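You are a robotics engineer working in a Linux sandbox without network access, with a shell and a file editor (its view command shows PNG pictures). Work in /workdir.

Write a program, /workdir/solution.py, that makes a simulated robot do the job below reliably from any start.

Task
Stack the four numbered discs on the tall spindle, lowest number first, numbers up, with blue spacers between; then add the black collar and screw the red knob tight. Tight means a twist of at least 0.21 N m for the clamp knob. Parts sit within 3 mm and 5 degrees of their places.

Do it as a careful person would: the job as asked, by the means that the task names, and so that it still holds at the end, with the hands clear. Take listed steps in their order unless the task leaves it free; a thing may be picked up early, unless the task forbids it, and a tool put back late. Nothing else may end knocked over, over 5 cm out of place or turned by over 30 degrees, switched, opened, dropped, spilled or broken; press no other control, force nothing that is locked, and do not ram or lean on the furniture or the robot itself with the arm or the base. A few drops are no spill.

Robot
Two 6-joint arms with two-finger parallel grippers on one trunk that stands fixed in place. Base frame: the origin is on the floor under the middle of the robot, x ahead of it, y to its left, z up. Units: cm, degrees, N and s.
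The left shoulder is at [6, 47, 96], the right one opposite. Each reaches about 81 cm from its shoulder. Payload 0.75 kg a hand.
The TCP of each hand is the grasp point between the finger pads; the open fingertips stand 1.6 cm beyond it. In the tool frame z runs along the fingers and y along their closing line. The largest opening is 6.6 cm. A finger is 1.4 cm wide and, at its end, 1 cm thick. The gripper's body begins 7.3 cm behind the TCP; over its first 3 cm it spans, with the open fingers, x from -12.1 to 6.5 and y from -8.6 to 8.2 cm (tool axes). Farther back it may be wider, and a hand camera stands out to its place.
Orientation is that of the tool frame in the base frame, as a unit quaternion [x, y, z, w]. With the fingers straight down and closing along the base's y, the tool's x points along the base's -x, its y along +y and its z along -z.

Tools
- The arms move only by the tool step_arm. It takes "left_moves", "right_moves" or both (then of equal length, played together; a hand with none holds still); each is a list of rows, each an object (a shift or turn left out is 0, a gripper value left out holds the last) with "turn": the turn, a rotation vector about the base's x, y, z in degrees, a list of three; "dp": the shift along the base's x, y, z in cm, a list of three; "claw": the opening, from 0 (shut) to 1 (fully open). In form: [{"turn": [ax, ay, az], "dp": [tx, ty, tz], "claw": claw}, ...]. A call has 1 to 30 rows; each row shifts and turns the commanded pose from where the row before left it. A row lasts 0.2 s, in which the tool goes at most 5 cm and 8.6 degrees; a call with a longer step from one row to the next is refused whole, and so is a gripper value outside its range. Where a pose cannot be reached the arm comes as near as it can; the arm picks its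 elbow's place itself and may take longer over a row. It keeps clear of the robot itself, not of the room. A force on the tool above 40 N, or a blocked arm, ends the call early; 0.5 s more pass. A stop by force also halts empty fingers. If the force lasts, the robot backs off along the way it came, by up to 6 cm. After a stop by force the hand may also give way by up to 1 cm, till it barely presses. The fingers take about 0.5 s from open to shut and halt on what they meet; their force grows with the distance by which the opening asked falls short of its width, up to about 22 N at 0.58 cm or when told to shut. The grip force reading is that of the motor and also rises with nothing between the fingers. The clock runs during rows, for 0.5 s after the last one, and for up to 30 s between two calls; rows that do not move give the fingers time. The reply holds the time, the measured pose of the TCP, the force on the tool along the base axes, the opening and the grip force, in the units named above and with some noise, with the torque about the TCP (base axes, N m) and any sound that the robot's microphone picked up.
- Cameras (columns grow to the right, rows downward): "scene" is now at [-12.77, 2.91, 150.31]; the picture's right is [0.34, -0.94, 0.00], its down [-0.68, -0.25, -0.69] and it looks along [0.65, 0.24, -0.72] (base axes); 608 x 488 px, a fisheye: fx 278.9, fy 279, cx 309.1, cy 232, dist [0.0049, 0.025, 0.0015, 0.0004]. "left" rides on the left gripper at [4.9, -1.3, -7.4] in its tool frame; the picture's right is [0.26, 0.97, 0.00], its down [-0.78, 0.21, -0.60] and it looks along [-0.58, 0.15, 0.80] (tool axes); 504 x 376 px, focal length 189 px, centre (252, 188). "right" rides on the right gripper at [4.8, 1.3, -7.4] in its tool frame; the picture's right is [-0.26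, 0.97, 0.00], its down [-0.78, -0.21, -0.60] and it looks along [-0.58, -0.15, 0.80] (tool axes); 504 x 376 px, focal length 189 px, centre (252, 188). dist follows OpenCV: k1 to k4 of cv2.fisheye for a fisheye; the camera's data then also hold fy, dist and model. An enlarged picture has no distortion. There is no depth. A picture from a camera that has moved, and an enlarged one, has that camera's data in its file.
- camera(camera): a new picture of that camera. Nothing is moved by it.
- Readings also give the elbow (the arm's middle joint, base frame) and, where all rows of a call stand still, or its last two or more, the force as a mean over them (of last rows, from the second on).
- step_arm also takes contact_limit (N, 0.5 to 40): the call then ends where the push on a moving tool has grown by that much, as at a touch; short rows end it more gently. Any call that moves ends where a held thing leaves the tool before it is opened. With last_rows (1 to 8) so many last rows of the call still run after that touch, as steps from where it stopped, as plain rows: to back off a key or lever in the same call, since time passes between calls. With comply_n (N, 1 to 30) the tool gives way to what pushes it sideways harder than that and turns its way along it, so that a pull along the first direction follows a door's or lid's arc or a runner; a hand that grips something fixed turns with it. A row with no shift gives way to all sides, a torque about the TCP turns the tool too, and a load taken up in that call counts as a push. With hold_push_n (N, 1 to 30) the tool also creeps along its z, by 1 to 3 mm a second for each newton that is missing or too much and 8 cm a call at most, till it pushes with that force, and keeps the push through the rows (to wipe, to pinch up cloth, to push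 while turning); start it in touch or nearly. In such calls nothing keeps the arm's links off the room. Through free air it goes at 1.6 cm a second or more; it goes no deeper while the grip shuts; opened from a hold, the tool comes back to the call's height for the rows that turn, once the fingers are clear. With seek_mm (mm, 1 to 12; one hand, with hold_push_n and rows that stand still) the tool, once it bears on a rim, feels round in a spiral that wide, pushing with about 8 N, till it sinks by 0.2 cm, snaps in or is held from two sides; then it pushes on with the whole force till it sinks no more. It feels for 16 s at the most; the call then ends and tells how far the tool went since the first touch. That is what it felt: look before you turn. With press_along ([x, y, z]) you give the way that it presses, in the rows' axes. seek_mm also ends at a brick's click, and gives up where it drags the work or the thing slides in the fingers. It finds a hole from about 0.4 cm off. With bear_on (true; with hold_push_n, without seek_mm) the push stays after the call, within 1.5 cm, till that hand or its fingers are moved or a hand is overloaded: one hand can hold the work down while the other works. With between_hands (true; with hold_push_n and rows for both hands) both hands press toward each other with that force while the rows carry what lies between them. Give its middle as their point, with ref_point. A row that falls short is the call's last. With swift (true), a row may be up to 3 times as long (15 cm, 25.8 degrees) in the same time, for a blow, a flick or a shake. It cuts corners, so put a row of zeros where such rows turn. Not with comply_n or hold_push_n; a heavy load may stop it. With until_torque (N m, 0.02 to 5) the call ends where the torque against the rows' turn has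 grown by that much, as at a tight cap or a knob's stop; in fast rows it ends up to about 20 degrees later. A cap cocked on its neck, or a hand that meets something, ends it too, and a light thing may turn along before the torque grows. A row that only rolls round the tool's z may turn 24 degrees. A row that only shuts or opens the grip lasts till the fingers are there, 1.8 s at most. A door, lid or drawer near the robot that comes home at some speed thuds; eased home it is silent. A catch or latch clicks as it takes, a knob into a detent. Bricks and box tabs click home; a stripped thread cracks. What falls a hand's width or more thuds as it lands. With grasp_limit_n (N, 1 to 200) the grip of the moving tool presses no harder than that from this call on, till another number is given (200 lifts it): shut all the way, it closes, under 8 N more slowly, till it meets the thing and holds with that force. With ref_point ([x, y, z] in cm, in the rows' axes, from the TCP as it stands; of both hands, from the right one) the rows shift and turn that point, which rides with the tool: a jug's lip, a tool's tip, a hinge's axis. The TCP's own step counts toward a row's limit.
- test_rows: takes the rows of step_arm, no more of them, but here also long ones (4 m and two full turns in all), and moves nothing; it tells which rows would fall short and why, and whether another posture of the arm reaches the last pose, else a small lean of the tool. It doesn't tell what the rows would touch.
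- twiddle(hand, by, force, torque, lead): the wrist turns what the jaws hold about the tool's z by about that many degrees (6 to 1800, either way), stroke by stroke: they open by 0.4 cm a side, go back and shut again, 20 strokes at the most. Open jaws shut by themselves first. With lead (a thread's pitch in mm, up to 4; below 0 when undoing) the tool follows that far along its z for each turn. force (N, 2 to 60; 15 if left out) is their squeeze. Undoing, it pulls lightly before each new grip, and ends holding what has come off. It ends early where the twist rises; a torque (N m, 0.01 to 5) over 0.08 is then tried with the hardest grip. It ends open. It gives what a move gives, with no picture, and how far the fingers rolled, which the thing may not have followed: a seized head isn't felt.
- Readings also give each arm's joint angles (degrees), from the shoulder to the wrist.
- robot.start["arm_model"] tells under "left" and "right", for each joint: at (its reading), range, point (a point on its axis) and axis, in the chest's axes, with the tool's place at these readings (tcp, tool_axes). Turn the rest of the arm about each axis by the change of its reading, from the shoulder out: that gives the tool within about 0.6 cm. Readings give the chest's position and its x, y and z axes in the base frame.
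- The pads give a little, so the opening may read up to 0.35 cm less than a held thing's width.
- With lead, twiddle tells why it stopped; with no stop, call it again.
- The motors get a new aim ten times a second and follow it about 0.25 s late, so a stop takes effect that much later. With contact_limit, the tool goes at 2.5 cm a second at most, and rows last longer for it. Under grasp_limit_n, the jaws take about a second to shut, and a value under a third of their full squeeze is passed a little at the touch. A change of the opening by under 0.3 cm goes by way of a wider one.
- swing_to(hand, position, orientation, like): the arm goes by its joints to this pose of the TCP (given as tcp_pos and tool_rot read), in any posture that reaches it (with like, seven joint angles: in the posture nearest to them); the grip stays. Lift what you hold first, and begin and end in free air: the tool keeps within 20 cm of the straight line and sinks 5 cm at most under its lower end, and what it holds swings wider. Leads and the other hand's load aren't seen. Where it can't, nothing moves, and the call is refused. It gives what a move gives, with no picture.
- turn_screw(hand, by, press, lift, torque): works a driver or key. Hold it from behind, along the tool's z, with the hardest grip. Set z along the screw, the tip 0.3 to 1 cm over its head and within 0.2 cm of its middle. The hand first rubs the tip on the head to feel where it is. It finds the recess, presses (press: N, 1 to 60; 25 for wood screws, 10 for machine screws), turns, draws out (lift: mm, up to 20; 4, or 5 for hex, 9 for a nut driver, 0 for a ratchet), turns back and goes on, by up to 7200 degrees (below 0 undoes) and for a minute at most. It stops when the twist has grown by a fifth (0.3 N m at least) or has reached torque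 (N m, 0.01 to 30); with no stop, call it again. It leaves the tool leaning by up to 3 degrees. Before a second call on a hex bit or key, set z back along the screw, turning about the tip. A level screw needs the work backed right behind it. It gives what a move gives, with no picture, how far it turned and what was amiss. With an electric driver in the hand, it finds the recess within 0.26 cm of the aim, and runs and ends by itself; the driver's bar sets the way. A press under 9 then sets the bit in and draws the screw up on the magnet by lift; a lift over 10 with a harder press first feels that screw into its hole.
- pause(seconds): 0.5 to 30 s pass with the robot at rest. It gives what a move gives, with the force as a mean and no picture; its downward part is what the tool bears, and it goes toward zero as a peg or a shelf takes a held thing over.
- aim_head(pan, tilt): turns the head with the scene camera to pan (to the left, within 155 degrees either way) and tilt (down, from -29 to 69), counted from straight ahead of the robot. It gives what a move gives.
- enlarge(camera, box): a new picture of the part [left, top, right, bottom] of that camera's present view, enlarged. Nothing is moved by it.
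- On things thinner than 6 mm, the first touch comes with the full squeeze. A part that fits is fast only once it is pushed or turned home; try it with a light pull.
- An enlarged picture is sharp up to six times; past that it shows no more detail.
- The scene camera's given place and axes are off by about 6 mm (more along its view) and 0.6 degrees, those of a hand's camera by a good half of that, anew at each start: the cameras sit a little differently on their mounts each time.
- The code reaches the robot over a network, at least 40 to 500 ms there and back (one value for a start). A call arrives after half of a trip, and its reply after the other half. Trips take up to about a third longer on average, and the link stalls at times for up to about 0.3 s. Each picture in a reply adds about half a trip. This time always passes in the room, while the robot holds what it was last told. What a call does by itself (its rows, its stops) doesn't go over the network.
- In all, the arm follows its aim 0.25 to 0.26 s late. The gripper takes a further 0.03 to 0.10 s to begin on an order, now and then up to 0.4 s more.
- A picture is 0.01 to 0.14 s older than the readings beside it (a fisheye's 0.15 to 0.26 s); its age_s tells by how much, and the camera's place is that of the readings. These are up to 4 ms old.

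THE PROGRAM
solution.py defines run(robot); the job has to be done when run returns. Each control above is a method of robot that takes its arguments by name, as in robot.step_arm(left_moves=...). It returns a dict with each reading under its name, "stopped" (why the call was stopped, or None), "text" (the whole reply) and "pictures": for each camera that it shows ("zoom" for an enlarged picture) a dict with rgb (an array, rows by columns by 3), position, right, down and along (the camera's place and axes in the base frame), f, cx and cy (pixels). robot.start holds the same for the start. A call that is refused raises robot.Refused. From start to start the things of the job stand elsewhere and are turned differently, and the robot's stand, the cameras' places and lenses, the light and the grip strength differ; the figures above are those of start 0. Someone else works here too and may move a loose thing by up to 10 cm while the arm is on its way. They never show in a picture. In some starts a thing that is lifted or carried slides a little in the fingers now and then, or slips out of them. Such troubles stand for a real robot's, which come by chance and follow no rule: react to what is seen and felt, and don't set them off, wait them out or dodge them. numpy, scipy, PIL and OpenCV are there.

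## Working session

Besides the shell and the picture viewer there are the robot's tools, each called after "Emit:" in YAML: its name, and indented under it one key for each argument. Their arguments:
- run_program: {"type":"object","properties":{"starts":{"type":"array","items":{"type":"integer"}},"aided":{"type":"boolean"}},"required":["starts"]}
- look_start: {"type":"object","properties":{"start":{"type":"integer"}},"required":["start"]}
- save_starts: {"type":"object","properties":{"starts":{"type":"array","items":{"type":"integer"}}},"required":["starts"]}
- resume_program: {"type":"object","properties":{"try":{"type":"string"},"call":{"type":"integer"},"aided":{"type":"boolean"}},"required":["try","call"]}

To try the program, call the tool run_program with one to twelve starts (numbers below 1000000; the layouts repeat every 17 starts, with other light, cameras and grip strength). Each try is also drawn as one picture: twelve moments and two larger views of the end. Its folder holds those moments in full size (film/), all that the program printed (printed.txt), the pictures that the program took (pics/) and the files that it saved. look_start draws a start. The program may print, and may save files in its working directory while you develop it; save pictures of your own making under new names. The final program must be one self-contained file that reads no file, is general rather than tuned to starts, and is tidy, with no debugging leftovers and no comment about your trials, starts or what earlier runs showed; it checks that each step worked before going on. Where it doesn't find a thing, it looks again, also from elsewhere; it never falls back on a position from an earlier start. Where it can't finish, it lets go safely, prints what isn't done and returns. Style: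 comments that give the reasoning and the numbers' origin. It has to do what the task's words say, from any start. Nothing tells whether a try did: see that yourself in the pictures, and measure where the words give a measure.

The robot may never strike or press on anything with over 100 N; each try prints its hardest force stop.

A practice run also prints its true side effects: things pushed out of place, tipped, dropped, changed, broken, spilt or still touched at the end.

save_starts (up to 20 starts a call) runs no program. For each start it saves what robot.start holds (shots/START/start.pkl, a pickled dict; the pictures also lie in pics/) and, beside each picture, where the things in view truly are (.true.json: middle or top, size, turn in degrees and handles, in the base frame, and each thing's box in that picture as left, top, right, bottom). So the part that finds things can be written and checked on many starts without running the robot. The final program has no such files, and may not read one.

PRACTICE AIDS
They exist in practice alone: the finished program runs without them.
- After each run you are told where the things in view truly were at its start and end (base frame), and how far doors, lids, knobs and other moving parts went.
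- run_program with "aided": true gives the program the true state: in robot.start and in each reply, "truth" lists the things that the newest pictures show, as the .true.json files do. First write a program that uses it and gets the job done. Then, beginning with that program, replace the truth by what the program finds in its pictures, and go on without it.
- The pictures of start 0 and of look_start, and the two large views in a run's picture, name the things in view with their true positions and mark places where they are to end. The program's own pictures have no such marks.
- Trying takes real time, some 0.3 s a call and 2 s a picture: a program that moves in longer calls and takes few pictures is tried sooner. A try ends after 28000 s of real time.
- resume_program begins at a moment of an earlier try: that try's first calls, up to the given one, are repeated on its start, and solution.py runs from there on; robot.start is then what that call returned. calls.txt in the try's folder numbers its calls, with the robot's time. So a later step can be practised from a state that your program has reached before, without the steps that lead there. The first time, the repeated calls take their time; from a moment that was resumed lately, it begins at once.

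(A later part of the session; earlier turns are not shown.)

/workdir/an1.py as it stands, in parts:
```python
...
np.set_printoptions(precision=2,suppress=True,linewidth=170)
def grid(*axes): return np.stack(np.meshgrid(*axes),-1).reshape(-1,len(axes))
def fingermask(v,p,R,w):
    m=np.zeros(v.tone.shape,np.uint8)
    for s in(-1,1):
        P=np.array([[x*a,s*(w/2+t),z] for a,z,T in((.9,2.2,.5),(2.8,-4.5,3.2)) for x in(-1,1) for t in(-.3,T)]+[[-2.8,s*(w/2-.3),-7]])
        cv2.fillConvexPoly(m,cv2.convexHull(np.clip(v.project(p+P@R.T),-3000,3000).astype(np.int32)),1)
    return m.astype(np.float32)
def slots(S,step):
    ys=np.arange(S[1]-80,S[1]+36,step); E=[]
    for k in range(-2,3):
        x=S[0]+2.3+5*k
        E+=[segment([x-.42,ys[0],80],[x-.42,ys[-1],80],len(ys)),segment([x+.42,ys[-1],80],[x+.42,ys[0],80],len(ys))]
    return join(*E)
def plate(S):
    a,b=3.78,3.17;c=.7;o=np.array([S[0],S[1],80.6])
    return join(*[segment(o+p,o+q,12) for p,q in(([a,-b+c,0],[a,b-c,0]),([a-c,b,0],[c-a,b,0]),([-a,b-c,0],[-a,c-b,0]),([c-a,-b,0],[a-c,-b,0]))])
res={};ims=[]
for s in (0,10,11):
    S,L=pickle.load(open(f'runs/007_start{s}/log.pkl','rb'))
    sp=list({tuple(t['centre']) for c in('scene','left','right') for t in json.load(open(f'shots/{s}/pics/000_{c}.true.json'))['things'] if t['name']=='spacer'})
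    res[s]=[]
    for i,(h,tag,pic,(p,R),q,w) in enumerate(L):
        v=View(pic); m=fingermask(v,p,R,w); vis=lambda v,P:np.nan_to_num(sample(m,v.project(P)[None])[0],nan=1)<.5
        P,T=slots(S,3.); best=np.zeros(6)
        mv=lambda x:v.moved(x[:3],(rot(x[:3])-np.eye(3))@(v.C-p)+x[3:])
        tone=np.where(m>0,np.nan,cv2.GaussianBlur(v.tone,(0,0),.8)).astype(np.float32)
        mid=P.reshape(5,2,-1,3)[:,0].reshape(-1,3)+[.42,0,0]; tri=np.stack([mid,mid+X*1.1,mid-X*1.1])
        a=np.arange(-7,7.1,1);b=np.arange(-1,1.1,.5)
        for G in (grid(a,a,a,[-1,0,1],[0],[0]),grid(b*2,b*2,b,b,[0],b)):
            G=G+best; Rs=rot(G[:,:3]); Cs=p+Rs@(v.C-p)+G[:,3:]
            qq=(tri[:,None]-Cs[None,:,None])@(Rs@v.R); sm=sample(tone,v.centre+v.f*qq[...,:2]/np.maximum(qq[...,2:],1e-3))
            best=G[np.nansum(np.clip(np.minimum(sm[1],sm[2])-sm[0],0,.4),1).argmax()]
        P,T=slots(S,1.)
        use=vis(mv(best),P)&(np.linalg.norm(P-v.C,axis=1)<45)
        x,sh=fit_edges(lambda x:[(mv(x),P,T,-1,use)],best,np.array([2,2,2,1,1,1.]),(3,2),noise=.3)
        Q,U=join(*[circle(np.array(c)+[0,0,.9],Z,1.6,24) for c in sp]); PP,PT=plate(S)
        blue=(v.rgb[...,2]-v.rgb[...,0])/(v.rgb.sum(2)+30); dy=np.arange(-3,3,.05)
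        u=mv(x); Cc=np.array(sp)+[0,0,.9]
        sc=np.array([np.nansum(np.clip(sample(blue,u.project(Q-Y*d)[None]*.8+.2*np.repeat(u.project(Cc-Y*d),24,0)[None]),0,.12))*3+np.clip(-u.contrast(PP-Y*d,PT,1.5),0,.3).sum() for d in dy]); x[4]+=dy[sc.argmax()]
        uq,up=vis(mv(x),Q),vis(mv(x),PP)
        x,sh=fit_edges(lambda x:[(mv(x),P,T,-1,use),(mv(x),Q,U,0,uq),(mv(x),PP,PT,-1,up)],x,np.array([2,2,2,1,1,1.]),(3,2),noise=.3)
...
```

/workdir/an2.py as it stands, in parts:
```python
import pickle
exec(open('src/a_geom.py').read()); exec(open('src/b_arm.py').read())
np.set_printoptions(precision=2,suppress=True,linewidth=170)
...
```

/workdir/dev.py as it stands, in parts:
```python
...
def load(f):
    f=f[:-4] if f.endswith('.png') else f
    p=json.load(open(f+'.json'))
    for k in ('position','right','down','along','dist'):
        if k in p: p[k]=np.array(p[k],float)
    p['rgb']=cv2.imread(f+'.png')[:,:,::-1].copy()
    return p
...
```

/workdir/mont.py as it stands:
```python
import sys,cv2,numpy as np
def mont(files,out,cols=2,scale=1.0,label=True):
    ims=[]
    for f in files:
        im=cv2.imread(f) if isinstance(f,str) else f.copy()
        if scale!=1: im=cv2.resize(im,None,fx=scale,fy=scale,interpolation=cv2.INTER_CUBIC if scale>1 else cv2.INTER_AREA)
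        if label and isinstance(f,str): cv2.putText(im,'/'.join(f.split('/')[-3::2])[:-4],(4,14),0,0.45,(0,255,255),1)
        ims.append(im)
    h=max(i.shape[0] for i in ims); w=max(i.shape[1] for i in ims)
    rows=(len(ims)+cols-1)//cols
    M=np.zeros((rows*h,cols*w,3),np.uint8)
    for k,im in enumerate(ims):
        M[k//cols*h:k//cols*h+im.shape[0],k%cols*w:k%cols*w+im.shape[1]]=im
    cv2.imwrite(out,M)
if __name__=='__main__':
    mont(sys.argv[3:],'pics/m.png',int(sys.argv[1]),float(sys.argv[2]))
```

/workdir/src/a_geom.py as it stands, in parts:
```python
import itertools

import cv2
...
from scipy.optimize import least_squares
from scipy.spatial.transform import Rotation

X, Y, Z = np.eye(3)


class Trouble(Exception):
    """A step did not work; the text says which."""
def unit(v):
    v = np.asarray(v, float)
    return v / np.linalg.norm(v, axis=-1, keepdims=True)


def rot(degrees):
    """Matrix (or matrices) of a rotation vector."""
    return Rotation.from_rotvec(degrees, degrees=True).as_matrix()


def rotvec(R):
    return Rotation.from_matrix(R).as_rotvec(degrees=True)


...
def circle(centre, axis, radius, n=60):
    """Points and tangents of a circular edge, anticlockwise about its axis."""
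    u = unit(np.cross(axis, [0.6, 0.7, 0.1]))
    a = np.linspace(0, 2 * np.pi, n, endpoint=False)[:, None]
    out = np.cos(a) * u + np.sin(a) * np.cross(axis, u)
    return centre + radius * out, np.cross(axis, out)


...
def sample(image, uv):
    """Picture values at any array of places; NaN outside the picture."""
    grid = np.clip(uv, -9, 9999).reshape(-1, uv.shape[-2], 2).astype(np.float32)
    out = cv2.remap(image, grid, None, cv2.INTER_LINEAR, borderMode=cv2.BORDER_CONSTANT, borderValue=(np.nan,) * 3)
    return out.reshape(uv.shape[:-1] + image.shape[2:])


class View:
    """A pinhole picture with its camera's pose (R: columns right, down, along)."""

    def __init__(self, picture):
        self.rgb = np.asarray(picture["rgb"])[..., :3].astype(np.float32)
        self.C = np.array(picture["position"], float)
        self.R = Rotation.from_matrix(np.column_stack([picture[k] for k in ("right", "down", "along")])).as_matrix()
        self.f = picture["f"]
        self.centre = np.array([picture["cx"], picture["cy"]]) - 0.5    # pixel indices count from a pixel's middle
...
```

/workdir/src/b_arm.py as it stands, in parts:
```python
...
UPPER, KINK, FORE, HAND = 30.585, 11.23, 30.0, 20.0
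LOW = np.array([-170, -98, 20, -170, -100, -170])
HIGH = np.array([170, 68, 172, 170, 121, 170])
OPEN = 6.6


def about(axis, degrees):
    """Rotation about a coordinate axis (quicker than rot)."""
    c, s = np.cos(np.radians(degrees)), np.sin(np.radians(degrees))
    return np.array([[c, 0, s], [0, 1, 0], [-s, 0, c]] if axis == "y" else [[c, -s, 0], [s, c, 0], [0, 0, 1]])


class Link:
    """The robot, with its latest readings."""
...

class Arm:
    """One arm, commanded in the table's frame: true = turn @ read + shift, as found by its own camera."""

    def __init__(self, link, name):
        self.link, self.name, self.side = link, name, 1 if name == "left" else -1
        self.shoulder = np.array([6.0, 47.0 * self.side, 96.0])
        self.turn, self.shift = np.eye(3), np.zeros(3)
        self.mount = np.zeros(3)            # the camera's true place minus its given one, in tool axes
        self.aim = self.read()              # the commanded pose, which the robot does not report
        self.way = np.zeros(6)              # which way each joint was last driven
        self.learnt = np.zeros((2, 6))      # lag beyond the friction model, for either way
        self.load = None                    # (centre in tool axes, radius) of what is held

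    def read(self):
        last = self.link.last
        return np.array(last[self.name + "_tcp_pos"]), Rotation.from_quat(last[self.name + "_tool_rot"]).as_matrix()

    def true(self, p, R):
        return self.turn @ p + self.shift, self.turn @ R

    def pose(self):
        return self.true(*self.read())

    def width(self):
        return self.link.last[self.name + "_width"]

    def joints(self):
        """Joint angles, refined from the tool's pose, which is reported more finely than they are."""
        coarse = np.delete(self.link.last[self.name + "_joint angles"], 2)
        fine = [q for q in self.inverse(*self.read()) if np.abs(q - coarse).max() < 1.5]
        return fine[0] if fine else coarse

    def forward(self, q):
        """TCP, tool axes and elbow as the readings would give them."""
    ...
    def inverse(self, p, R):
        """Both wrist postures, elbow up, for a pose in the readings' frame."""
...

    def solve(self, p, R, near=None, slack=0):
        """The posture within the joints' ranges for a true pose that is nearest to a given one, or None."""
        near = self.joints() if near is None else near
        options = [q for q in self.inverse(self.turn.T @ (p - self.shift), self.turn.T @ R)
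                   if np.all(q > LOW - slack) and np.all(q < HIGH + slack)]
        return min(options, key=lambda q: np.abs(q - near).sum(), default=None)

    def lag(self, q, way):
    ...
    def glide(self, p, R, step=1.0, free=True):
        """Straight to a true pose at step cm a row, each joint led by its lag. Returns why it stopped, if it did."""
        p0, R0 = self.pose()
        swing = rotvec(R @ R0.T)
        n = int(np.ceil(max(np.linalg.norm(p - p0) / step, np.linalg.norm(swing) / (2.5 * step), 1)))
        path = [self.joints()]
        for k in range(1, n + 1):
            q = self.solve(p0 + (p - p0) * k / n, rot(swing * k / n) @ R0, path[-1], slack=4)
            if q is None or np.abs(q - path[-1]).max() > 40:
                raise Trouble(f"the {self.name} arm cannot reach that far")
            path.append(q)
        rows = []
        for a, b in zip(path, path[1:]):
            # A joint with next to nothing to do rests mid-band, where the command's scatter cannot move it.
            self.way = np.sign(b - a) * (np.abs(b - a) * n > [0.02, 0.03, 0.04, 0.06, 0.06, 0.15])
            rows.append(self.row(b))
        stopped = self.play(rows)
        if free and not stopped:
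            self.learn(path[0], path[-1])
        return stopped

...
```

View /workdir/pics/m.png

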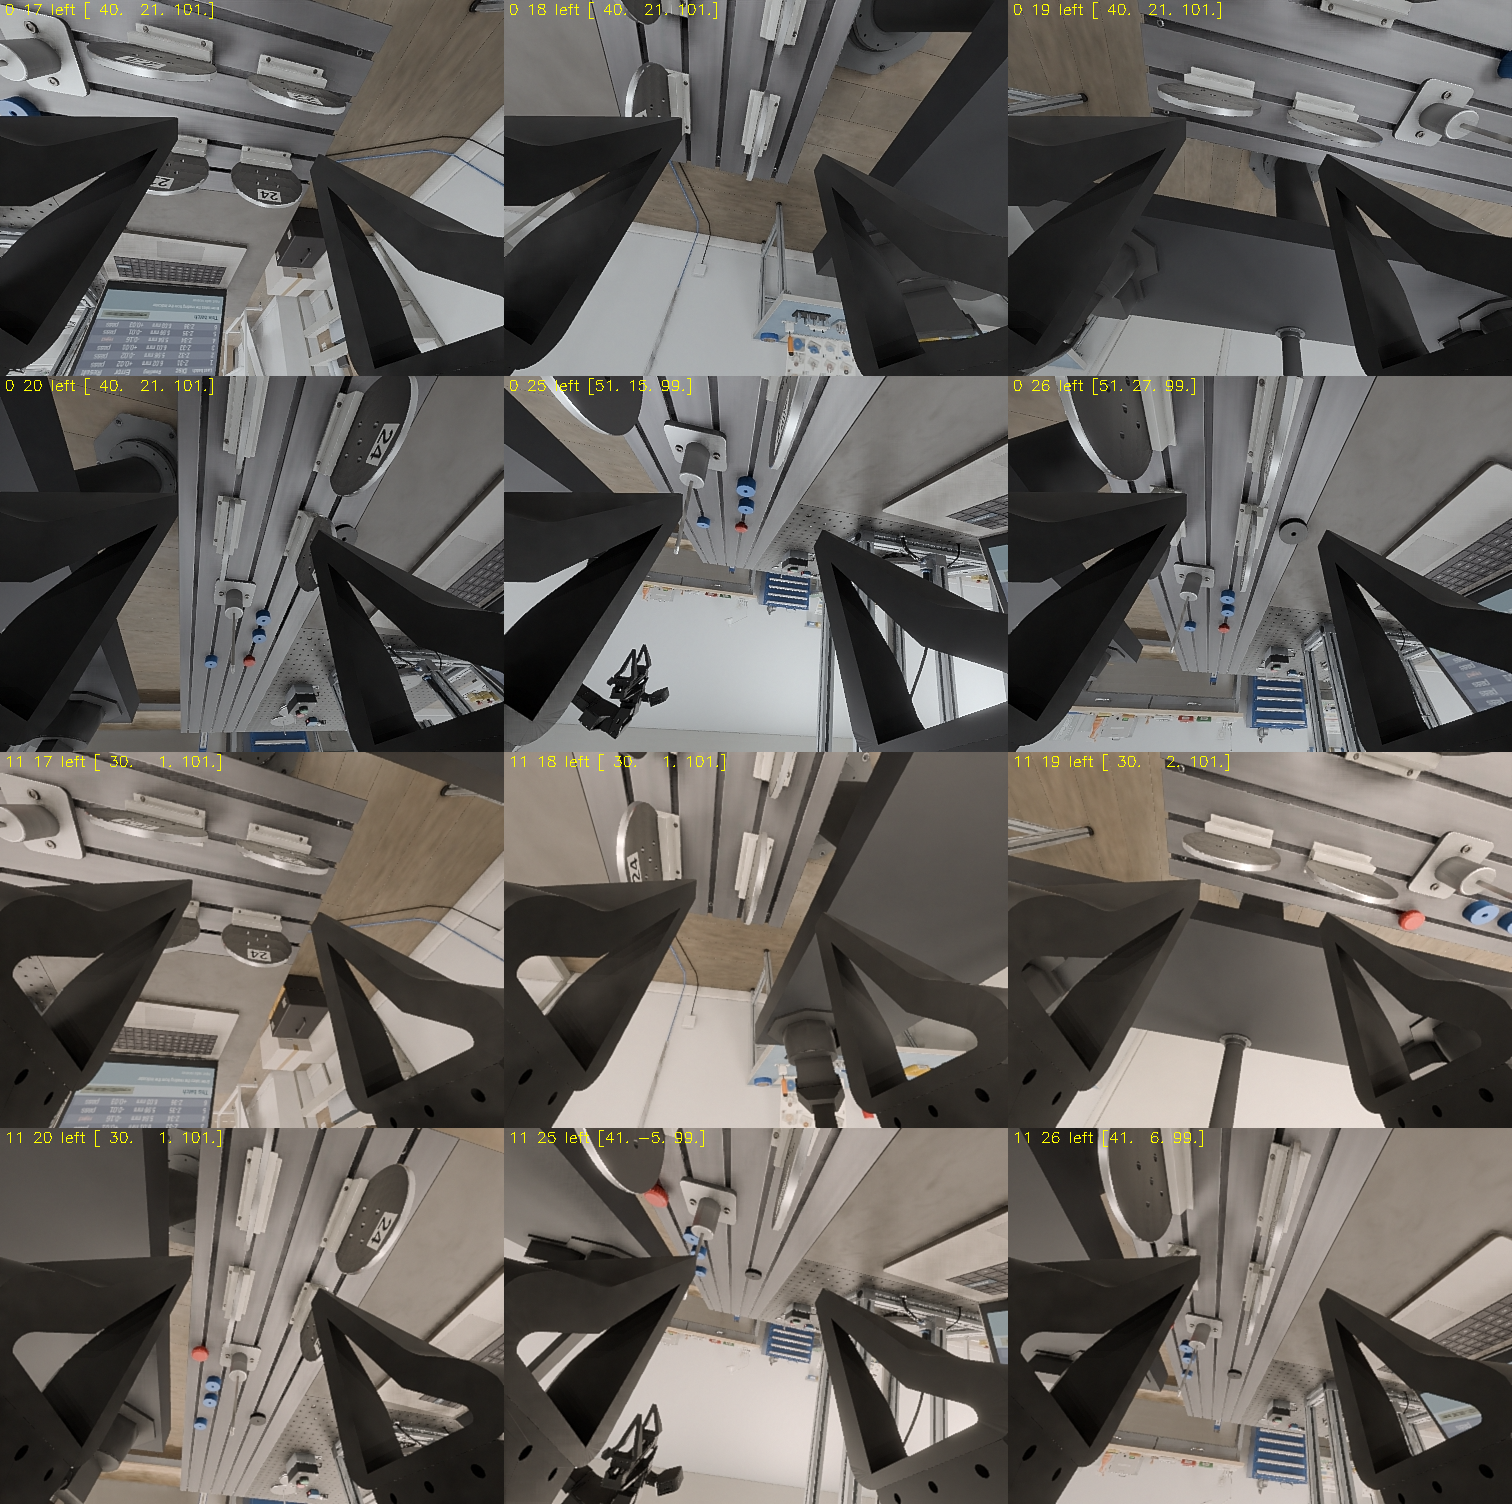

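```bash
cd /workdir; cat t.py; cat runs/004_start0/pics/006_zoom.json; echo; cat runs/004_start0/pics/005_scene.json; echo; cat runs/004_start0/calls.txt | head -30; python3 - <<'E'
import pickle
d=pickle.load(open('shots/3/start.pkl','rb'))
print(d.keys()); print({k:v for k,v in d['pictures']['scene'].items() if k!='rgb'}); print(d['arm_model']['right'])
E
```

```text
import pickle,cv2,numpy as np
from mont import mont
S,L=pickle.load(open('runs/007_start10/log.pkl','rb'))
print([(i,l[0][0],l[1]) for i,l in enumerate(L)])
mont([L[i][2]['rgb'][:,:,::-1].copy() for i in (3,7,10,11,13,14,15,17,24,25,27,28)],'pics/m.png',4,0.9)
{"position": [-11.76, -0.0, 151.24], "right": [-0.001, -1.0, 0.0], "down": [-0.6442, 0.0006, -0.7649], "along": [0.7649, -0.0008, -0.6442], "f": 1117.1, "cx": 506.9, "cy": 308.4, "age_s": 0.189}
{"position": [-11.75, -0.0, 151.24], "right": [-0.001, -1.0, 0.0], "down": [-0.6442, 0.0006, -0.7649], "along": [0.7649, -0.0008, -0.6442], "f": 278.9, "cx": 309.1, "cy": 232.0, "fy": 279.0, "dist": [0.0049, 0.025, 0.0015, 0.0004], "model": "fisheye", "age_s": 0.202}
1 2.6 s step_arm
2 3.9 s aim_head
3 7.5 s swing_to
4 7.6 s camera
5 7.7 s enlarge
6 7.8 s camera
7 8.8 s step_arm
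8 8.9 s camera
9 9.0 s enlarge
10 11.1 s swing_to
11 11.2 s camera
12 11.3 s enlarge
13 12.5 s step_arm
14 12.6 s camera
15 12.7 s enlarge
16 16.3 s swing_to
17 16.3 s camera
18 16.5 s enlarge
19 16.6 s camera
20 19.7 s swing_to
21 19.8 s camera
22 19.9 s enlarge
23 20.0 s camera
dict_keys(['stopped', 'text', 'time_s', 'left_tcp_pos', 'left_tool_rot', 'left_contact_force', 'left_moment', 'left_width', 'left_gripper_force', 'left_joint angles', 'left_elbow', 'right_tcp_pos', 'right_tool_rot', 'right_contact_force', 'right_moment', 'right_width', 'right_gripper_force', 'right_joint angles', 'right_elbow', 'chest position', 'chest axes', 'head pan, tilt', 'pictures', 'arm_model'])
{'position': array([-13.05,   0.35, 149.22]), 'right': array([ 0.0444, -0.999 ,  0.    ]), 'down': array([-0.808 , -0.0359, -0.5881]), 'along': array([ 0.5875,  0.0261, -0.8088]), 'f': 278.9, 'cx': 309.1, 'cy': 232.0, 'fy': 279.0, 'dist': array([0.0049, 0.025 , 0.0015, 0.0004]), 'model': 'fisheye', 'age_s': 0.224}
{'at': [59.6, 10.96, 0.0, 58.71, 0.19, 111.03, 59.49], 'range': [[-175.0, 175.0], [-104.0, 70.0], [0.0, 0.0], [2.0, 178.0], [-175.0, 175.0], [-105.0, 126.0], [-175.0, 175.0]], 'point': [[6.0, -47.0, -4.81], [6.0, -47.0, 0.0], [6.0, -47.0, 0.0], [11.84, -37.04, 28.32], [21.33, -20.86, 35.27], [26.08, -12.78, 38.75], [25.98, -12.87, 28.27]], 'axis': [[0.0, 0.0, 1.0], [-0.8626, 0.506, 0.0], [0.0, 0.0, 0.0], [-0.8626, 0.506, 0.0], [0.4744, 0.8088, 0.3475], [-0.8631, 0.505, 0.0031], [-0.0088, -0.0088, -0.9999]], 'slides': [False, False, False, False, False, False, False], 'tcp': [25.91, -12.95, 18.77], 'tool_axes': [[-1.0, -0.0023, 0.008], [-0.0024, 1.0, -0.0088], [-0.008, -0.0088, -0.9999]]}
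```

```bash
cd /workdir; python3 - <<'E'
s=open('src/a_geom.py').read()
head=s[:s.index('class View:')]
open('src/a_geom.py','w').write(head.replace('X, Y, Z = np.eye(3)\n','X, Y, Z = np.eye(3)\nRANDOM = np.random.default_rng(0)\n')+'''def grid(*axes):
    return np.stack(np.meshgrid(*axes), -1).reshape(-1, len(axes))


class View:
    """A pinhole picture with its camera's pose (R: columns right, down, along)."""

    def __init__(self, picture):
        self.rgb = np.asarray(picture["rgb"])[..., :3].astype(np.float32)
        self.C = np.array(picture["position"], float)
        self.R = Rotation.from_matrix(np.column_stack([picture[k] for k in ("right", "down", "along")])).as_matrix()
        self.f = picture["f"]
        self.centre = np.array([picture["cx"], picture["cy"]]) - 0.5    # pixel indices count from a pixel's middle
        # The logarithm makes contrast independent of exposure; the offset keeps the grain in black areas down.
        self.tone = np.log(cv2.GaussianBlur(self.rgb.mean(2), (0, 0), 0.8) + 20)

    def but(self, **changes):
        other = copy.copy(self)
        other.__dict__.update(changes)
        return other

    def moved(self, by):
        """The same picture, its camera turned about itself (by[:3]) and shifted (by[3:])."""
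        return self.but(R=rot(by[:3]) @ self.R, C=self.C + by[3:])

    def project(self, points):
        q = (points - self.C) @ self.R
        return self.centre + self.f * q[..., :2] / np.maximum(q[..., 2:], 1e-3)

    def ray(self, uv):
        d = (np.asarray(uv, float) - self.centre) / self.f
        return unit(d @ self.R[:, :2].T + self.R[:, 2])

    def hit(self, uv, level, axis=2):
        """Where the rays through uv meet the plane with that coordinate."""
        d = self.ray(uv)
        return self.C + d * ((level - self.C[axis]) / d[..., axis:axis + 1])

    def scale(self, point):
        """Pixels to a centimetre at that point."""
        return self.f / max((point - self.C) @ self.R[:, 2], 3)

    def without(self, bodies):
        """The picture with convex bodies, each given by points on it, blanked out."""
        mask = np.zeros(self.tone.shape, np.uint8)
        for points in bodies:
            points = points[(points - self.C) @ self.R[:, 2] > 0.3]
            if len(points) > 2:
                cv2.fillConvexPoly(mask, cv2.convexHull(np.clip(self.project(points), -3e4, 3e4).astype(np.int32)), 1)
        return self.but(tone=np.where(mask, np.float32(np.nan), self.tone))

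    def shows(self, points):
        return np.isfinite(sample(self.tone, self.project(points)))

    def normals(self, points, tangents):
        """Places of edge points and the unit normals there (to the tangent's right as the picture is seen)."""
        uv = self.project(points)
        t = self.project(points + 0.01 * tangents) - uv
        return uv, t[..., ::-1] * [-1, 1] / (np.linalg.norm(t, axis=-1, keepdims=True) + 1e-9)

    def contrast(self, points, tangents, width):
        """Rise in tone across edges, over that many pixels to each side."""
        uv, n = self.normals(points, tangents)
        return np.nan_to_num(sample(self.tone, uv + width * n) - sample(self.tone, uv - width * n))

    def edges(self, points, tangents, reach, sign=0):
        """The best edge within reach (pixels) across each point: its place, its normal and whether there is one."""
        uv, n = self.normals(points, tangents)
        t = np.arange(-reach - 1.5, reach + 1.6, 0.5)
        line = uv[:, None] + t[:, None] * n[:, None]
        along = n[:, None, ::-1] * [1, -1]
        profile = sum(sample(self.tone, line + k * along) for k in (-1.5, 0, 1.5)) / 3
        slope = profile[:, 4:] - profile[:, :-4]
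        sign = np.broadcast_to(sign, len(uv))[:, None]
        slope = np.where(sign == 0, np.abs(slope), slope * sign)
        peak = (slope[:, 1:-1] >= slope[:, :-2]) & (slope[:, 1:-1] > slope[:, 2:])
        slope = np.nan_to_num(slope)
        # Among clear edges the nearer one wins: strength counts by its root only.
        merit = peak * np.sqrt(np.clip(slope[:, 1:-1], 0, None)) * np.exp(-0.7 * (t[3:-3] / reach) ** 2)
        i, row = merit.argmax(1), np.arange(len(uv))
        a, b, c = slope[row, i], slope[row, i + 1], slope[row, i + 2]
        offset = t[i + 3] + 0.25 * (a - c) / np.minimum(a - 2 * b + c, -1e-9)
        found = (merit.max(1) > 0) & (b > 0.03)
        return uv + np.where(found, offset, 0)[:, None] * n, n, found


def search(scores, spread, tries=3000):
    """Best offset by rounds of random tries, one round a scoring function; spread is the root of their covariance."""
    z = 1.2 * RANDOM.normal(size=(3 * tries, len(spread)))
    for score in scores:
        best = z[np.argsort(0.5 * (z * z).sum(1) - score(z @ spread.T))[:tries // 40]]
        # Differences between good tries are steps of the right size along the right directions.
        a, b, c = best[RANDOM.integers(len(best), size=(3, tries))]
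        z = np.vstack([best, a + RANDOM.uniform(0, 0.6, (tries, 1)) * (b - c)])
    return spread @ best[0]


Fit = collections.namedtuple("Fit", "x covariance hits")


def fit_edges(model, spread, reaches, start=None, noise=0.4):
    """Fit offsets so that modelled edges fall on those in the pictures.

    model(x) lists (view, points, tangents, sign of the contrast or 0). spread is the root of the offsets' covariance.
    The covariance returned is that of the edges alone; hits counts, for each curve, the points that lie on an edge.
    """
    z = np.zeros(len(spread)) if start is None else np.linalg.solve(spread, start)
    for reach in reaches:
        seen = [view.edges(points, tangents, reach, sign) for view, points, tangents, sign in model(spread @ z)]

        def misses(z):
            return [((curve[0].project(curve[1]) - uv) * n).sum(1)[found]
                    for curve, (uv, n, found) in zip(model(spread @ z), seen)]

        def residuals(z):
            r = np.concatenate(misses(z)) / max(noise, reach / 5)
            # Cauchy's loss, so that wrong edges lose their pull; the prior stays quadratic.
            return np.r_[z, np.sign(r) * np.sqrt(np.log1p(r * r))]

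        result = least_squares(residuals, z, max_nfev=12)
        z, slopes = result.x, result.jac[len(z):]
    covariance = spread @ np.linalg.inv(slopes.T @ slopes + 1e-4 * np.eye(len(z))) @ spread.T
    return Fit(spread @ z, covariance, np.array([np.sum(np.abs(m) < 2.5 * noise) for m in misses(z)]))
''')
s=open('src/a_geom.py').read()
s=s.replace('import itertools\n','import collections\nimport copy\nimport itertools\n').replace('''    grid = np.clip(uv, -9, 9999).reshape(-1, uv.shape[-2], 2).astype(np.float32)
    out = cv2.remap(image, grid, None,''','''    places = np.clip(uv, -9, 9999).reshape(-1, uv.shape[-2], 2).astype(np.float32)
    out = cv2.remap(image, places, None,''')
open('src/a_geom.py','w').write(s)

s=open('src/b_arm.py').read()
s=s.replace('''class Arm:
    """One arm, commanded in the table's frame: true = turn @ read + shift, as found by its own camera."""
''','''class Arm:
    """One arm, commanded by true poses. Postures (q) are joint angles as they are read."""
''').replace('''        self.turn, self.shift = np.eye(3), np.zeros(3)
        self.mount = np.zeros(3)            # the camera's true place minus its given one, in tool axes
''','''        self.errors = np.zeros(len(ERRORS))
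        self.doubt = np.diag(ERRORS ** 2)   # their covariance
        self.sightings = []
''').replace('''        self.load = None                    # (centre in tool axes, radius) of what is held
''','''        self.load = np.zeros((0, 4))        # spheres round what is held, in tool axes
''').replace('''    def true(self, p, R):
        return self.turn @ p + self.shift, self.turn @ R

    def pose(self):
        return self.true(*self.read())
''','''    def true(self, q, errors=None):
        """TCP, tool axes and elbow as they truly lie in that posture."""
        errors = self.errors if errors is None else errors
        p, R, elbow = self.forward(q + errors[:6])
        return p + errors[12:], R, elbow + errors[12:]

    def pose(self):
        return self.true(self.joints())[:2]
''').replace('''    def solve(self, p, R, near=None, slack=0):
        """The posture within the joints' ranges for a true pose that is nearest to a given one, or None."""
        near = self.joints() if near is None else near
        options = [q for q in self.inverse(self.turn.T @ (p - self.shift), self.turn.T @ R)
                   if np.all(q > LOW - slack) and np.all(q < HIGH + slack)]
        return min(options, key=lambda q: np.abs(q - near).sum(), default=None)
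''','''    def postures(self, p, R, slack=0):
        """The postures within the joints' ranges for a true pose."""
        options = [(q - self.errors[:6] + 180) % 360 - 180 for q in self.inverse(p - self.errors[12:], R)]
        return [q for q in options if np.all(q > LOW - slack) and np.all(q < HIGH + slack)]

    def line(self, q, p, R, step, slack=0):
        """Postures along a straight move from q to a true pose, step cm apart; None if the arm cannot follow it."""
        p0, R0, _ = self.true(q)
        turn = rotvec(R @ R0.T)
        n = int(np.ceil(max(np.linalg.norm(p - p0) / step, np.linalg.norm(turn) / (2.5 * step), 1)))
        path = [q]
        for k in range(1, n + 1):
            options = [q for q in self.postures(p0 + (p - p0) * k / n, rot(turn * k / n) @ R0, slack)
                       if np.abs(q - path[-1]).max() < 10 + 10 * step]
            if not options:
                return None
            path.append(options[0])
        return path

    def camera(self, q, given, errors=None):
        """True place and axes of the hand's camera, from those that the readings give for it in posture q."""
        errors = self.errors if errors is None else errors
        p0, R0, _ = self.forward(q)
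        p, R, _ = self.true(q, errors)
        return p + R @ (R0.T @ (given[0] - p0) + errors[6:9]), R @ rot(errors[9:12]) @ R0.T @ given[1]

    def camera_offset(self, q, given, C, R, errors):
        """Turn and shift from a camera pose to that which these errors would give."""
        place, axes = self.camera(q, given, errors)
        return np.r_[rotvec(axes @ R.T), place - C]

    def camera_spread(self, q, given):
        """Root of the covariance of the camera's pose."""
        C, R = self.camera(q, given)
        J = np.column_stack([self.camera_offset(q, given, C, R, self.errors + 0.01 * e) / 0.01
                             for e in np.eye(len(ERRORS))])
        return np.linalg.cholesky(J @ self.doubt @ J.T + 4 * np.diag(FLEX ** 2))

    def calibrate(self, q, given, C, R, covariance):
        """Add a camera pose that was measured against the table, and fit the errors to all of them."""
        self.sightings.append((q, given, C, R, np.linalg.inv(np.linalg.cholesky(covariance + np.diag(FLEX ** 2)))))

        def residuals(errors):
            r = np.concatenate([weight @ self.camera_offset(*seen, errors) for *seen, weight in self.sightings])
            return np.r_[errors / ERRORS, 2 * np.sign(r) * np.sqrt(np.log1p(r * r / 4))]

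        result = least_squares(residuals, self.errors, x_scale=ERRORS)
        self.errors, self.doubt = result.x, np.linalg.inv(result.jac.T @ result.jac)
''').replace('''        p0, R0 = self.pose()
        swing = rotvec(R @ R0.T)
        n = int(np.ceil(max(np.linalg.norm(p - p0) / step, np.linalg.norm(swing) / (2.5 * step), 1)))
        path = [self.joints()]
        for k in range(1, n + 1):
            q = self.solve(p0 + (p - p0) * k / n, rot(swing * k / n) @ R0, path[-1], slack=4)
            if q is None or np.abs(q - path[-1]).max() > 40:
                raise Trouble(f"the {self.name} arm cannot reach that far")
            path.append(q)
        rows = []
''','''        path = self.line(self.joints(), p, R, step, slack=4)
        if path is None:
            raise Trouble(f"the {self.name} arm cannot reach that far")
        rows, n = [], len(path) - 1
''').replace('''OPEN = 6.6
''','''OPEN = 6.6

# What the readings do not know, with its likely size by the robot's data sheet: the zero of each joint (degrees), the
# camera's place (cm) and turn (degrees) on the tool, and the shift between the robot and the table as the scene camera
# placed it (cm). Camera poses follow this model to within FLEX (turn in degrees, place in cm).
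ERRORS = np.array([2, 3, 3, 3.5, 3.5, 3.5] + [0.4] * 3 + [0.4] * 3 + [1.0, 1.0, 0.1])
FLEX = np.array([0.12] * 3 + [0.06] * 3)
''')
open('src/b_arm.py','w').write(s)
E
cat > src/c_room.py <<'E'


# ---------------------------------------------------------------- the bench and what stands on it

# The fixture's dimensions, measured in pictures. Places count from the foot of the spindle, on the table.
TABLE = 80.0
SLOTS, SLOT, TABLE_END = np.array([-7.7, -2.7, 2.3, 7.3, 12.3]), 0.84, 37.05
PLATE = np.array([3.78, 3.17, 0.6])                 # the spindle's foot: half length, half width, height
POST, POST_TOP, ROD, ROD_TOP = 1.6, 5.3, 0.24, 15.3     # radius and top of the shoulder and of the rod
RACKS = np.array([[x, y, 5.8] for x in (-3.2, 8.8) for y in (13.85, 27.35)])    # the discs' middles
RADIUS = {"disc": 5.25, "spacer": 1.6, "collar": 2.2, "knob": 1.6}
HEIGHT = {"disc": 0.6, "spacer": 1.8, "collar": 1.2, "knob": 2.1}

# The hand as spheres (x, y, z, radius) in tool axes. A finger's y counts from its pad.
FINGER = np.array([[s * x, r, z, r] for s in (-1, 1) for x, z, r in (
    (0.2, 1.1, 0.5), (0.25, 0.3, 0.55), (0.35, -0.6, 0.65), (0.45, -1.6, 0.8), (0.8, -2.8, 1.1), (1.2, -4.5, 1.6),
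    (1.2, -6.2, 1.6))])
BODY = np.array([[x, y, -8.9, 1.7] for x in (-0.9, 0.9) for y in np.linspace(-7.1, 7.1, 9)]            # rail
                + [[-9.3, 0, -10.7, 3.4], [-5, 0, -12.5, 2.2], [5.2, 0, -8.8, 2.3]]                    # housing, camera
                + [[0, 0, z, 3.2] for z in (-12.5, -16, -20)])                                         # wrist
MARGIN = 4.0        # kept in swings, where the arm trails its aim by up to 2 cm


def block(low, high):
    return np.add(low, high) / 2, np.subtract(high, low) / 2, None


def drum(centre, radius, length, axis=2):
    return centre, np.array([radius, length / 2]), axis


def distance(points, solid):
    """From points to a block or drum; negative inside."""
    centre, half, axis = solid
    d = np.abs(points - centre)
    if axis is not None:
        d = np.stack([np.hypot(d[..., axis - 1], d[..., axis - 2]), d[..., axis]], -1)
    d = d - half
    return np.linalg.norm(np.maximum(d, 0), axis=-1) + np.minimum(d.max(-1), 0)


def hull(solid):
    """Points whose convex hull is the solid."""
    centre, half, axis = solid
    if axis is None:
        return centre + half * grid([-1, 1], [-1, 1], [-1, 1])
    along = np.eye(3)[axis]
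    return np.vstack([circle(centre + s * half[1] * along, along, half[0], 20)[0] for s in (-1, 1)])


def spheres(arm, q, width):
    """Spheres that cover the arm in that posture, with what it holds."""
    p, R, elbow = arm.true(q)
    finger = FINGER + [0, width / 2, 0, 0]
    hand = np.vstack([finger, finger * [1, -1, 1, 1], BODY, arm.load])
    links = np.vstack([np.linspace(p - HAND * R[:, 2], elbow, 7)[1:], np.linspace(elbow, arm.shoulder, 7)[1:4]])
    return np.vstack([np.c_[p + hand[:, :3] @ R.T, hand[:, 3]], np.c_[links, np.full(len(links), 3.5)]])


class Thing:
    def __init__(self, kind, centre, number=None):
        self.kind, self.centre, self.number = kind, np.array(centre, float), number
        self.axis = 0 if kind == "disc" else 2      # discs stand on edge in their racks

    def solid(self):
        return drum(self.centre, RADIUS[self.kind], HEIGHT[self.kind], self.axis)

    def __str__(self):
        return self.kind if self.number is None else f"{self.kind} {self.number}"


class Room:
    """Where things are, and how the arms get about between them."""

    def __init__(self, link):
        self.link = link
        self.left, self.right = Arm(link, "left"), Arm(link, "right")
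        self.foot = None        # of the spindle
        self.loose = []         # things in the racks or on the table
        self.stack = []         # things on the spindle

    def other(self, arm):
        return self.left if arm is self.right else self.right

    def top(self):
        return self.foot[2] + POST_TOP + sum(HEIGHT[thing.kind] for thing in self.stack)

    def racks(self):
        """Each rack is a flange with two walls on it."""
        return [block(place - [half, 4.1, 0], place + [half, 4.1, height])
                for place in self.foot + RACKS * [1, 1, 0] for half, height in ((1.9, 0.4), (1.0, 2.8))]

    def spindle(self):
        return [block(self.foot - PLATE * [1, 1, 0], self.foot + PLATE),
                drum(self.foot + Z * POST_TOP / 2, POST, POST_TOP), drum(self.foot + Z * ROD_TOP / 2, ROD, ROD_TOP)]

    def things(self, but=None):
        return [thing.solid() for thing in self.loose + self.stack if thing is not but]

    def furniture(self):
        platform = block([-50, -70, 0], [18, 70, 83.3])     # the robot's own
        if self.foot is None:
            return [platform, block([18, -100, 0], [100, 100, 97]), block([62, -100, 0], [100, 100, 200])]
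        # Behind the slotted table stand a laptop and a test rig; the rig's button box lies a little nearer.
        return [platform, block(self.foot - [13, 100, 50], self.foot + [100, 38, 0]),
                block(self.foot + [29, -100, 0], self.foot + [100, 100, 100]),
                block(self.foot + [23, -49, 0], self.foot + [40, -35, 7])]

    def solids(self, but=None):
        return self.furniture() + ([] if self.foot is None else self.racks() + self.spindle() + self.things(but))

    def gaps(self, arm, path, width, solids=None, alone=False):
        """The arm's distance from everything else, for each posture of a path."""
        balls = np.array([spheres(arm, q, width) for q in path])
        solids = self.solids() if solids is None else solids
        gap = np.min([distance(balls[..., :3], solid) for solid in solids], 0)
        if not alone:
            other = self.other(arm)
            theirs = spheres(other, other.joints(), other.width())
            gap = np.minimum(gap, (cdist(balls[..., :3].reshape(-1, 3), theirs[:, :3]) - theirs[:, 3])
                             .min(1).reshape(gap.shape))
        return (gap - balls[..., 3]).min(1)

    def passable(self, arm, a, b):
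        """Whether a swing from posture a to b is clear, and one that swing_to accepts."""
        path = np.linspace(a, b, 3 + int(np.abs(b - a).max() / 4))
        tcp = np.array([arm.forward(q)[0] for q in path])
        chord = np.linspace(tcp[0], tcp[-1], 20)
        if cdist(tcp, chord).min(1).max() > 18 or tcp[:, 2].min() < chord[:, 2].min() - 4:
            return False
        gap = self.gaps(arm, path, arm.width())
        # An end that lies within the margin has to be left briskly.
        ends = [gap[k] - 0.3 + 0.25 * np.linalg.norm(tcp - tcp[k], axis=1) for k in (0, -1)]
        return np.all(gap > np.minimum(MARGIN, np.minimum(*ends)))

    def routes(self, arm, start, goal):
        """Clear routes as lists of postures: the direct one, then by way of one or two raised postures."""
        if self.passable(arm, start, goal):
            yield [goal]
        vias = start + RANDOM.uniform(size=(150, 1)) * (goal - start) + [0, -12, -3, 0, 0, 0]
        vias = np.clip(vias + RANDOM.normal(size=vias.shape) * [12, 12, 15, 20, 20, 20], LOW, HIGH)
        vias = vias[self.gaps(arm, vias, arm.width()) > MARGIN + 1]
        out, back = [], []
        for via in sorted(vias, key=lambda q: np.linalg.norm(q - start) + np.linalg.norm(q - goal)):
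            leaves, arrives = self.passable(arm, start, via), self.passable(arm, via, goal)
            if leaves and arrives:
                yield [via, goal]
            out += [via] * int(leaves)
            back += [via] * int(arrives)
        for a, b in itertools.islice(itertools.product(out[:15], back[:15]), 200):
            if self.passable(arm, a, b):
                yield [a, b, goal]

    def travel(self, arm, goal):
        for _ in range(4):
            start = arm.joints()
            for route in self.routes(arm, start, goal):
                try:
                    for q in route:
                        arm.swing(q)
                    return
                except self.link.robot.Refused:
                    if np.abs(arm.joints() - start).max() > 1:
                        break
        raise Trouble(f"the {arm.name} arm finds no clear way")

    def park(self, arm):
        """Upright beside its shoulder, where it hides nothing from the scene camera."""
        goal = np.array([0.0, -45, 125, 0, 90, 0])
        if np.abs(arm.joints() - goal).max() > 5:
            self.travel(arm, goal)
E
sed -i 's/^from scipy.spatial.transform import Rotation/from scipy.spatial.distance import cdist\nfrom scipy.spatial.transform import Rotation/' src/a_geom.py
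cat > lib.py <<'E'
import glob,pickle,json,sys,time
for f in sorted(glob.glob('/workdir/src/[a-h]_*.py')): exec(compile(open(f).read(),f,'exec'))
from mont import mont
np.set_printoptions(precision=2,suppress=True,linewidth=190)
class Fake:
    class Refused(Exception): pass
    def __init__(s,start): s.start=start
def fake(n): return Link(Fake(pickle.load(open(f'/workdir/shots/{n%17}/start.pkl','rb'))))
def truth(n):
    th={}
    for c in ['scene','left','right']:
        for t in json.load(open(f'/workdir/shots/{n%17}/pics/000_{c}.true.json'))['things']: th[(t['name'].split()[-1],tuple(t['centre']))]=1
    if n%17==0: th[('collar',(58.5,14.5,80.6))]=1
    D=np.array([c for k,c in th if k=='disc'])
    return np.array([D[:,0].min()+3.2,D[:,1].min()-13.85,80]),[(k,np.array(c)) for k,c in th]
def setq(arm,q):
    p,R,_=arm.forward(q); L=arm.link.last
    L[arm.name+'_tcp_pos']=p; L[arm.name+'_tool_rot']=Rotation.from_matrix(R).as_quat(); L[arm.name+'_joint angles']=np.insert(q,2,0)
def dots(im,view,P,col=(0,0,255),k=1):
    for t in (view.project(np.asarray(P).reshape(-1,3))+.5)*k:
        if abs(t).max()<1e4: cv2.circle(im,(int(t[0]),int(t[1])),0,col)
def bgr(view,k=1):
    im=np.ascontiguousarray(view.rgb[:,:,::-1].astype(np.uint8))
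    return cv2.resize(im,None,fx=k,fy=k,interpolation=cv2.INTER_CUBIC) if k!=1 else im
E
python3 - <<'E'
exec(open('/workdir/lib.py').read())
r=Room(fake(0))
for q in ([0.,-45,125,0,90,0],[0,-50,120,0,100,0],[-15,-55,125,0,100,0]):
  for a in (r.left,r.right): print(a.forward(np.array(q))[0],a.forward(np.array(q))[2], r.gaps(a,[np.array(q)],6.6))
E
```

```text
[ 22.02  47.   106.94] [-11.    47.   121.42] [8.32]
[ 22.02 -47.   106.94] [-11.   -47.   121.42] [8.32]
[ 18.51  47.   110.41] [-13.15  47.   119.85] [11.79]
[ 18.51 -47.   110.41] [-13.15 -47.   119.85] [11.79]
[ 16.15  49.72 108.65] [-14.44  41.52 118.09] [10.07]
[ 16.15 -49.72 108.65] [-14.44 -41.52 118.09] [10.07]
```

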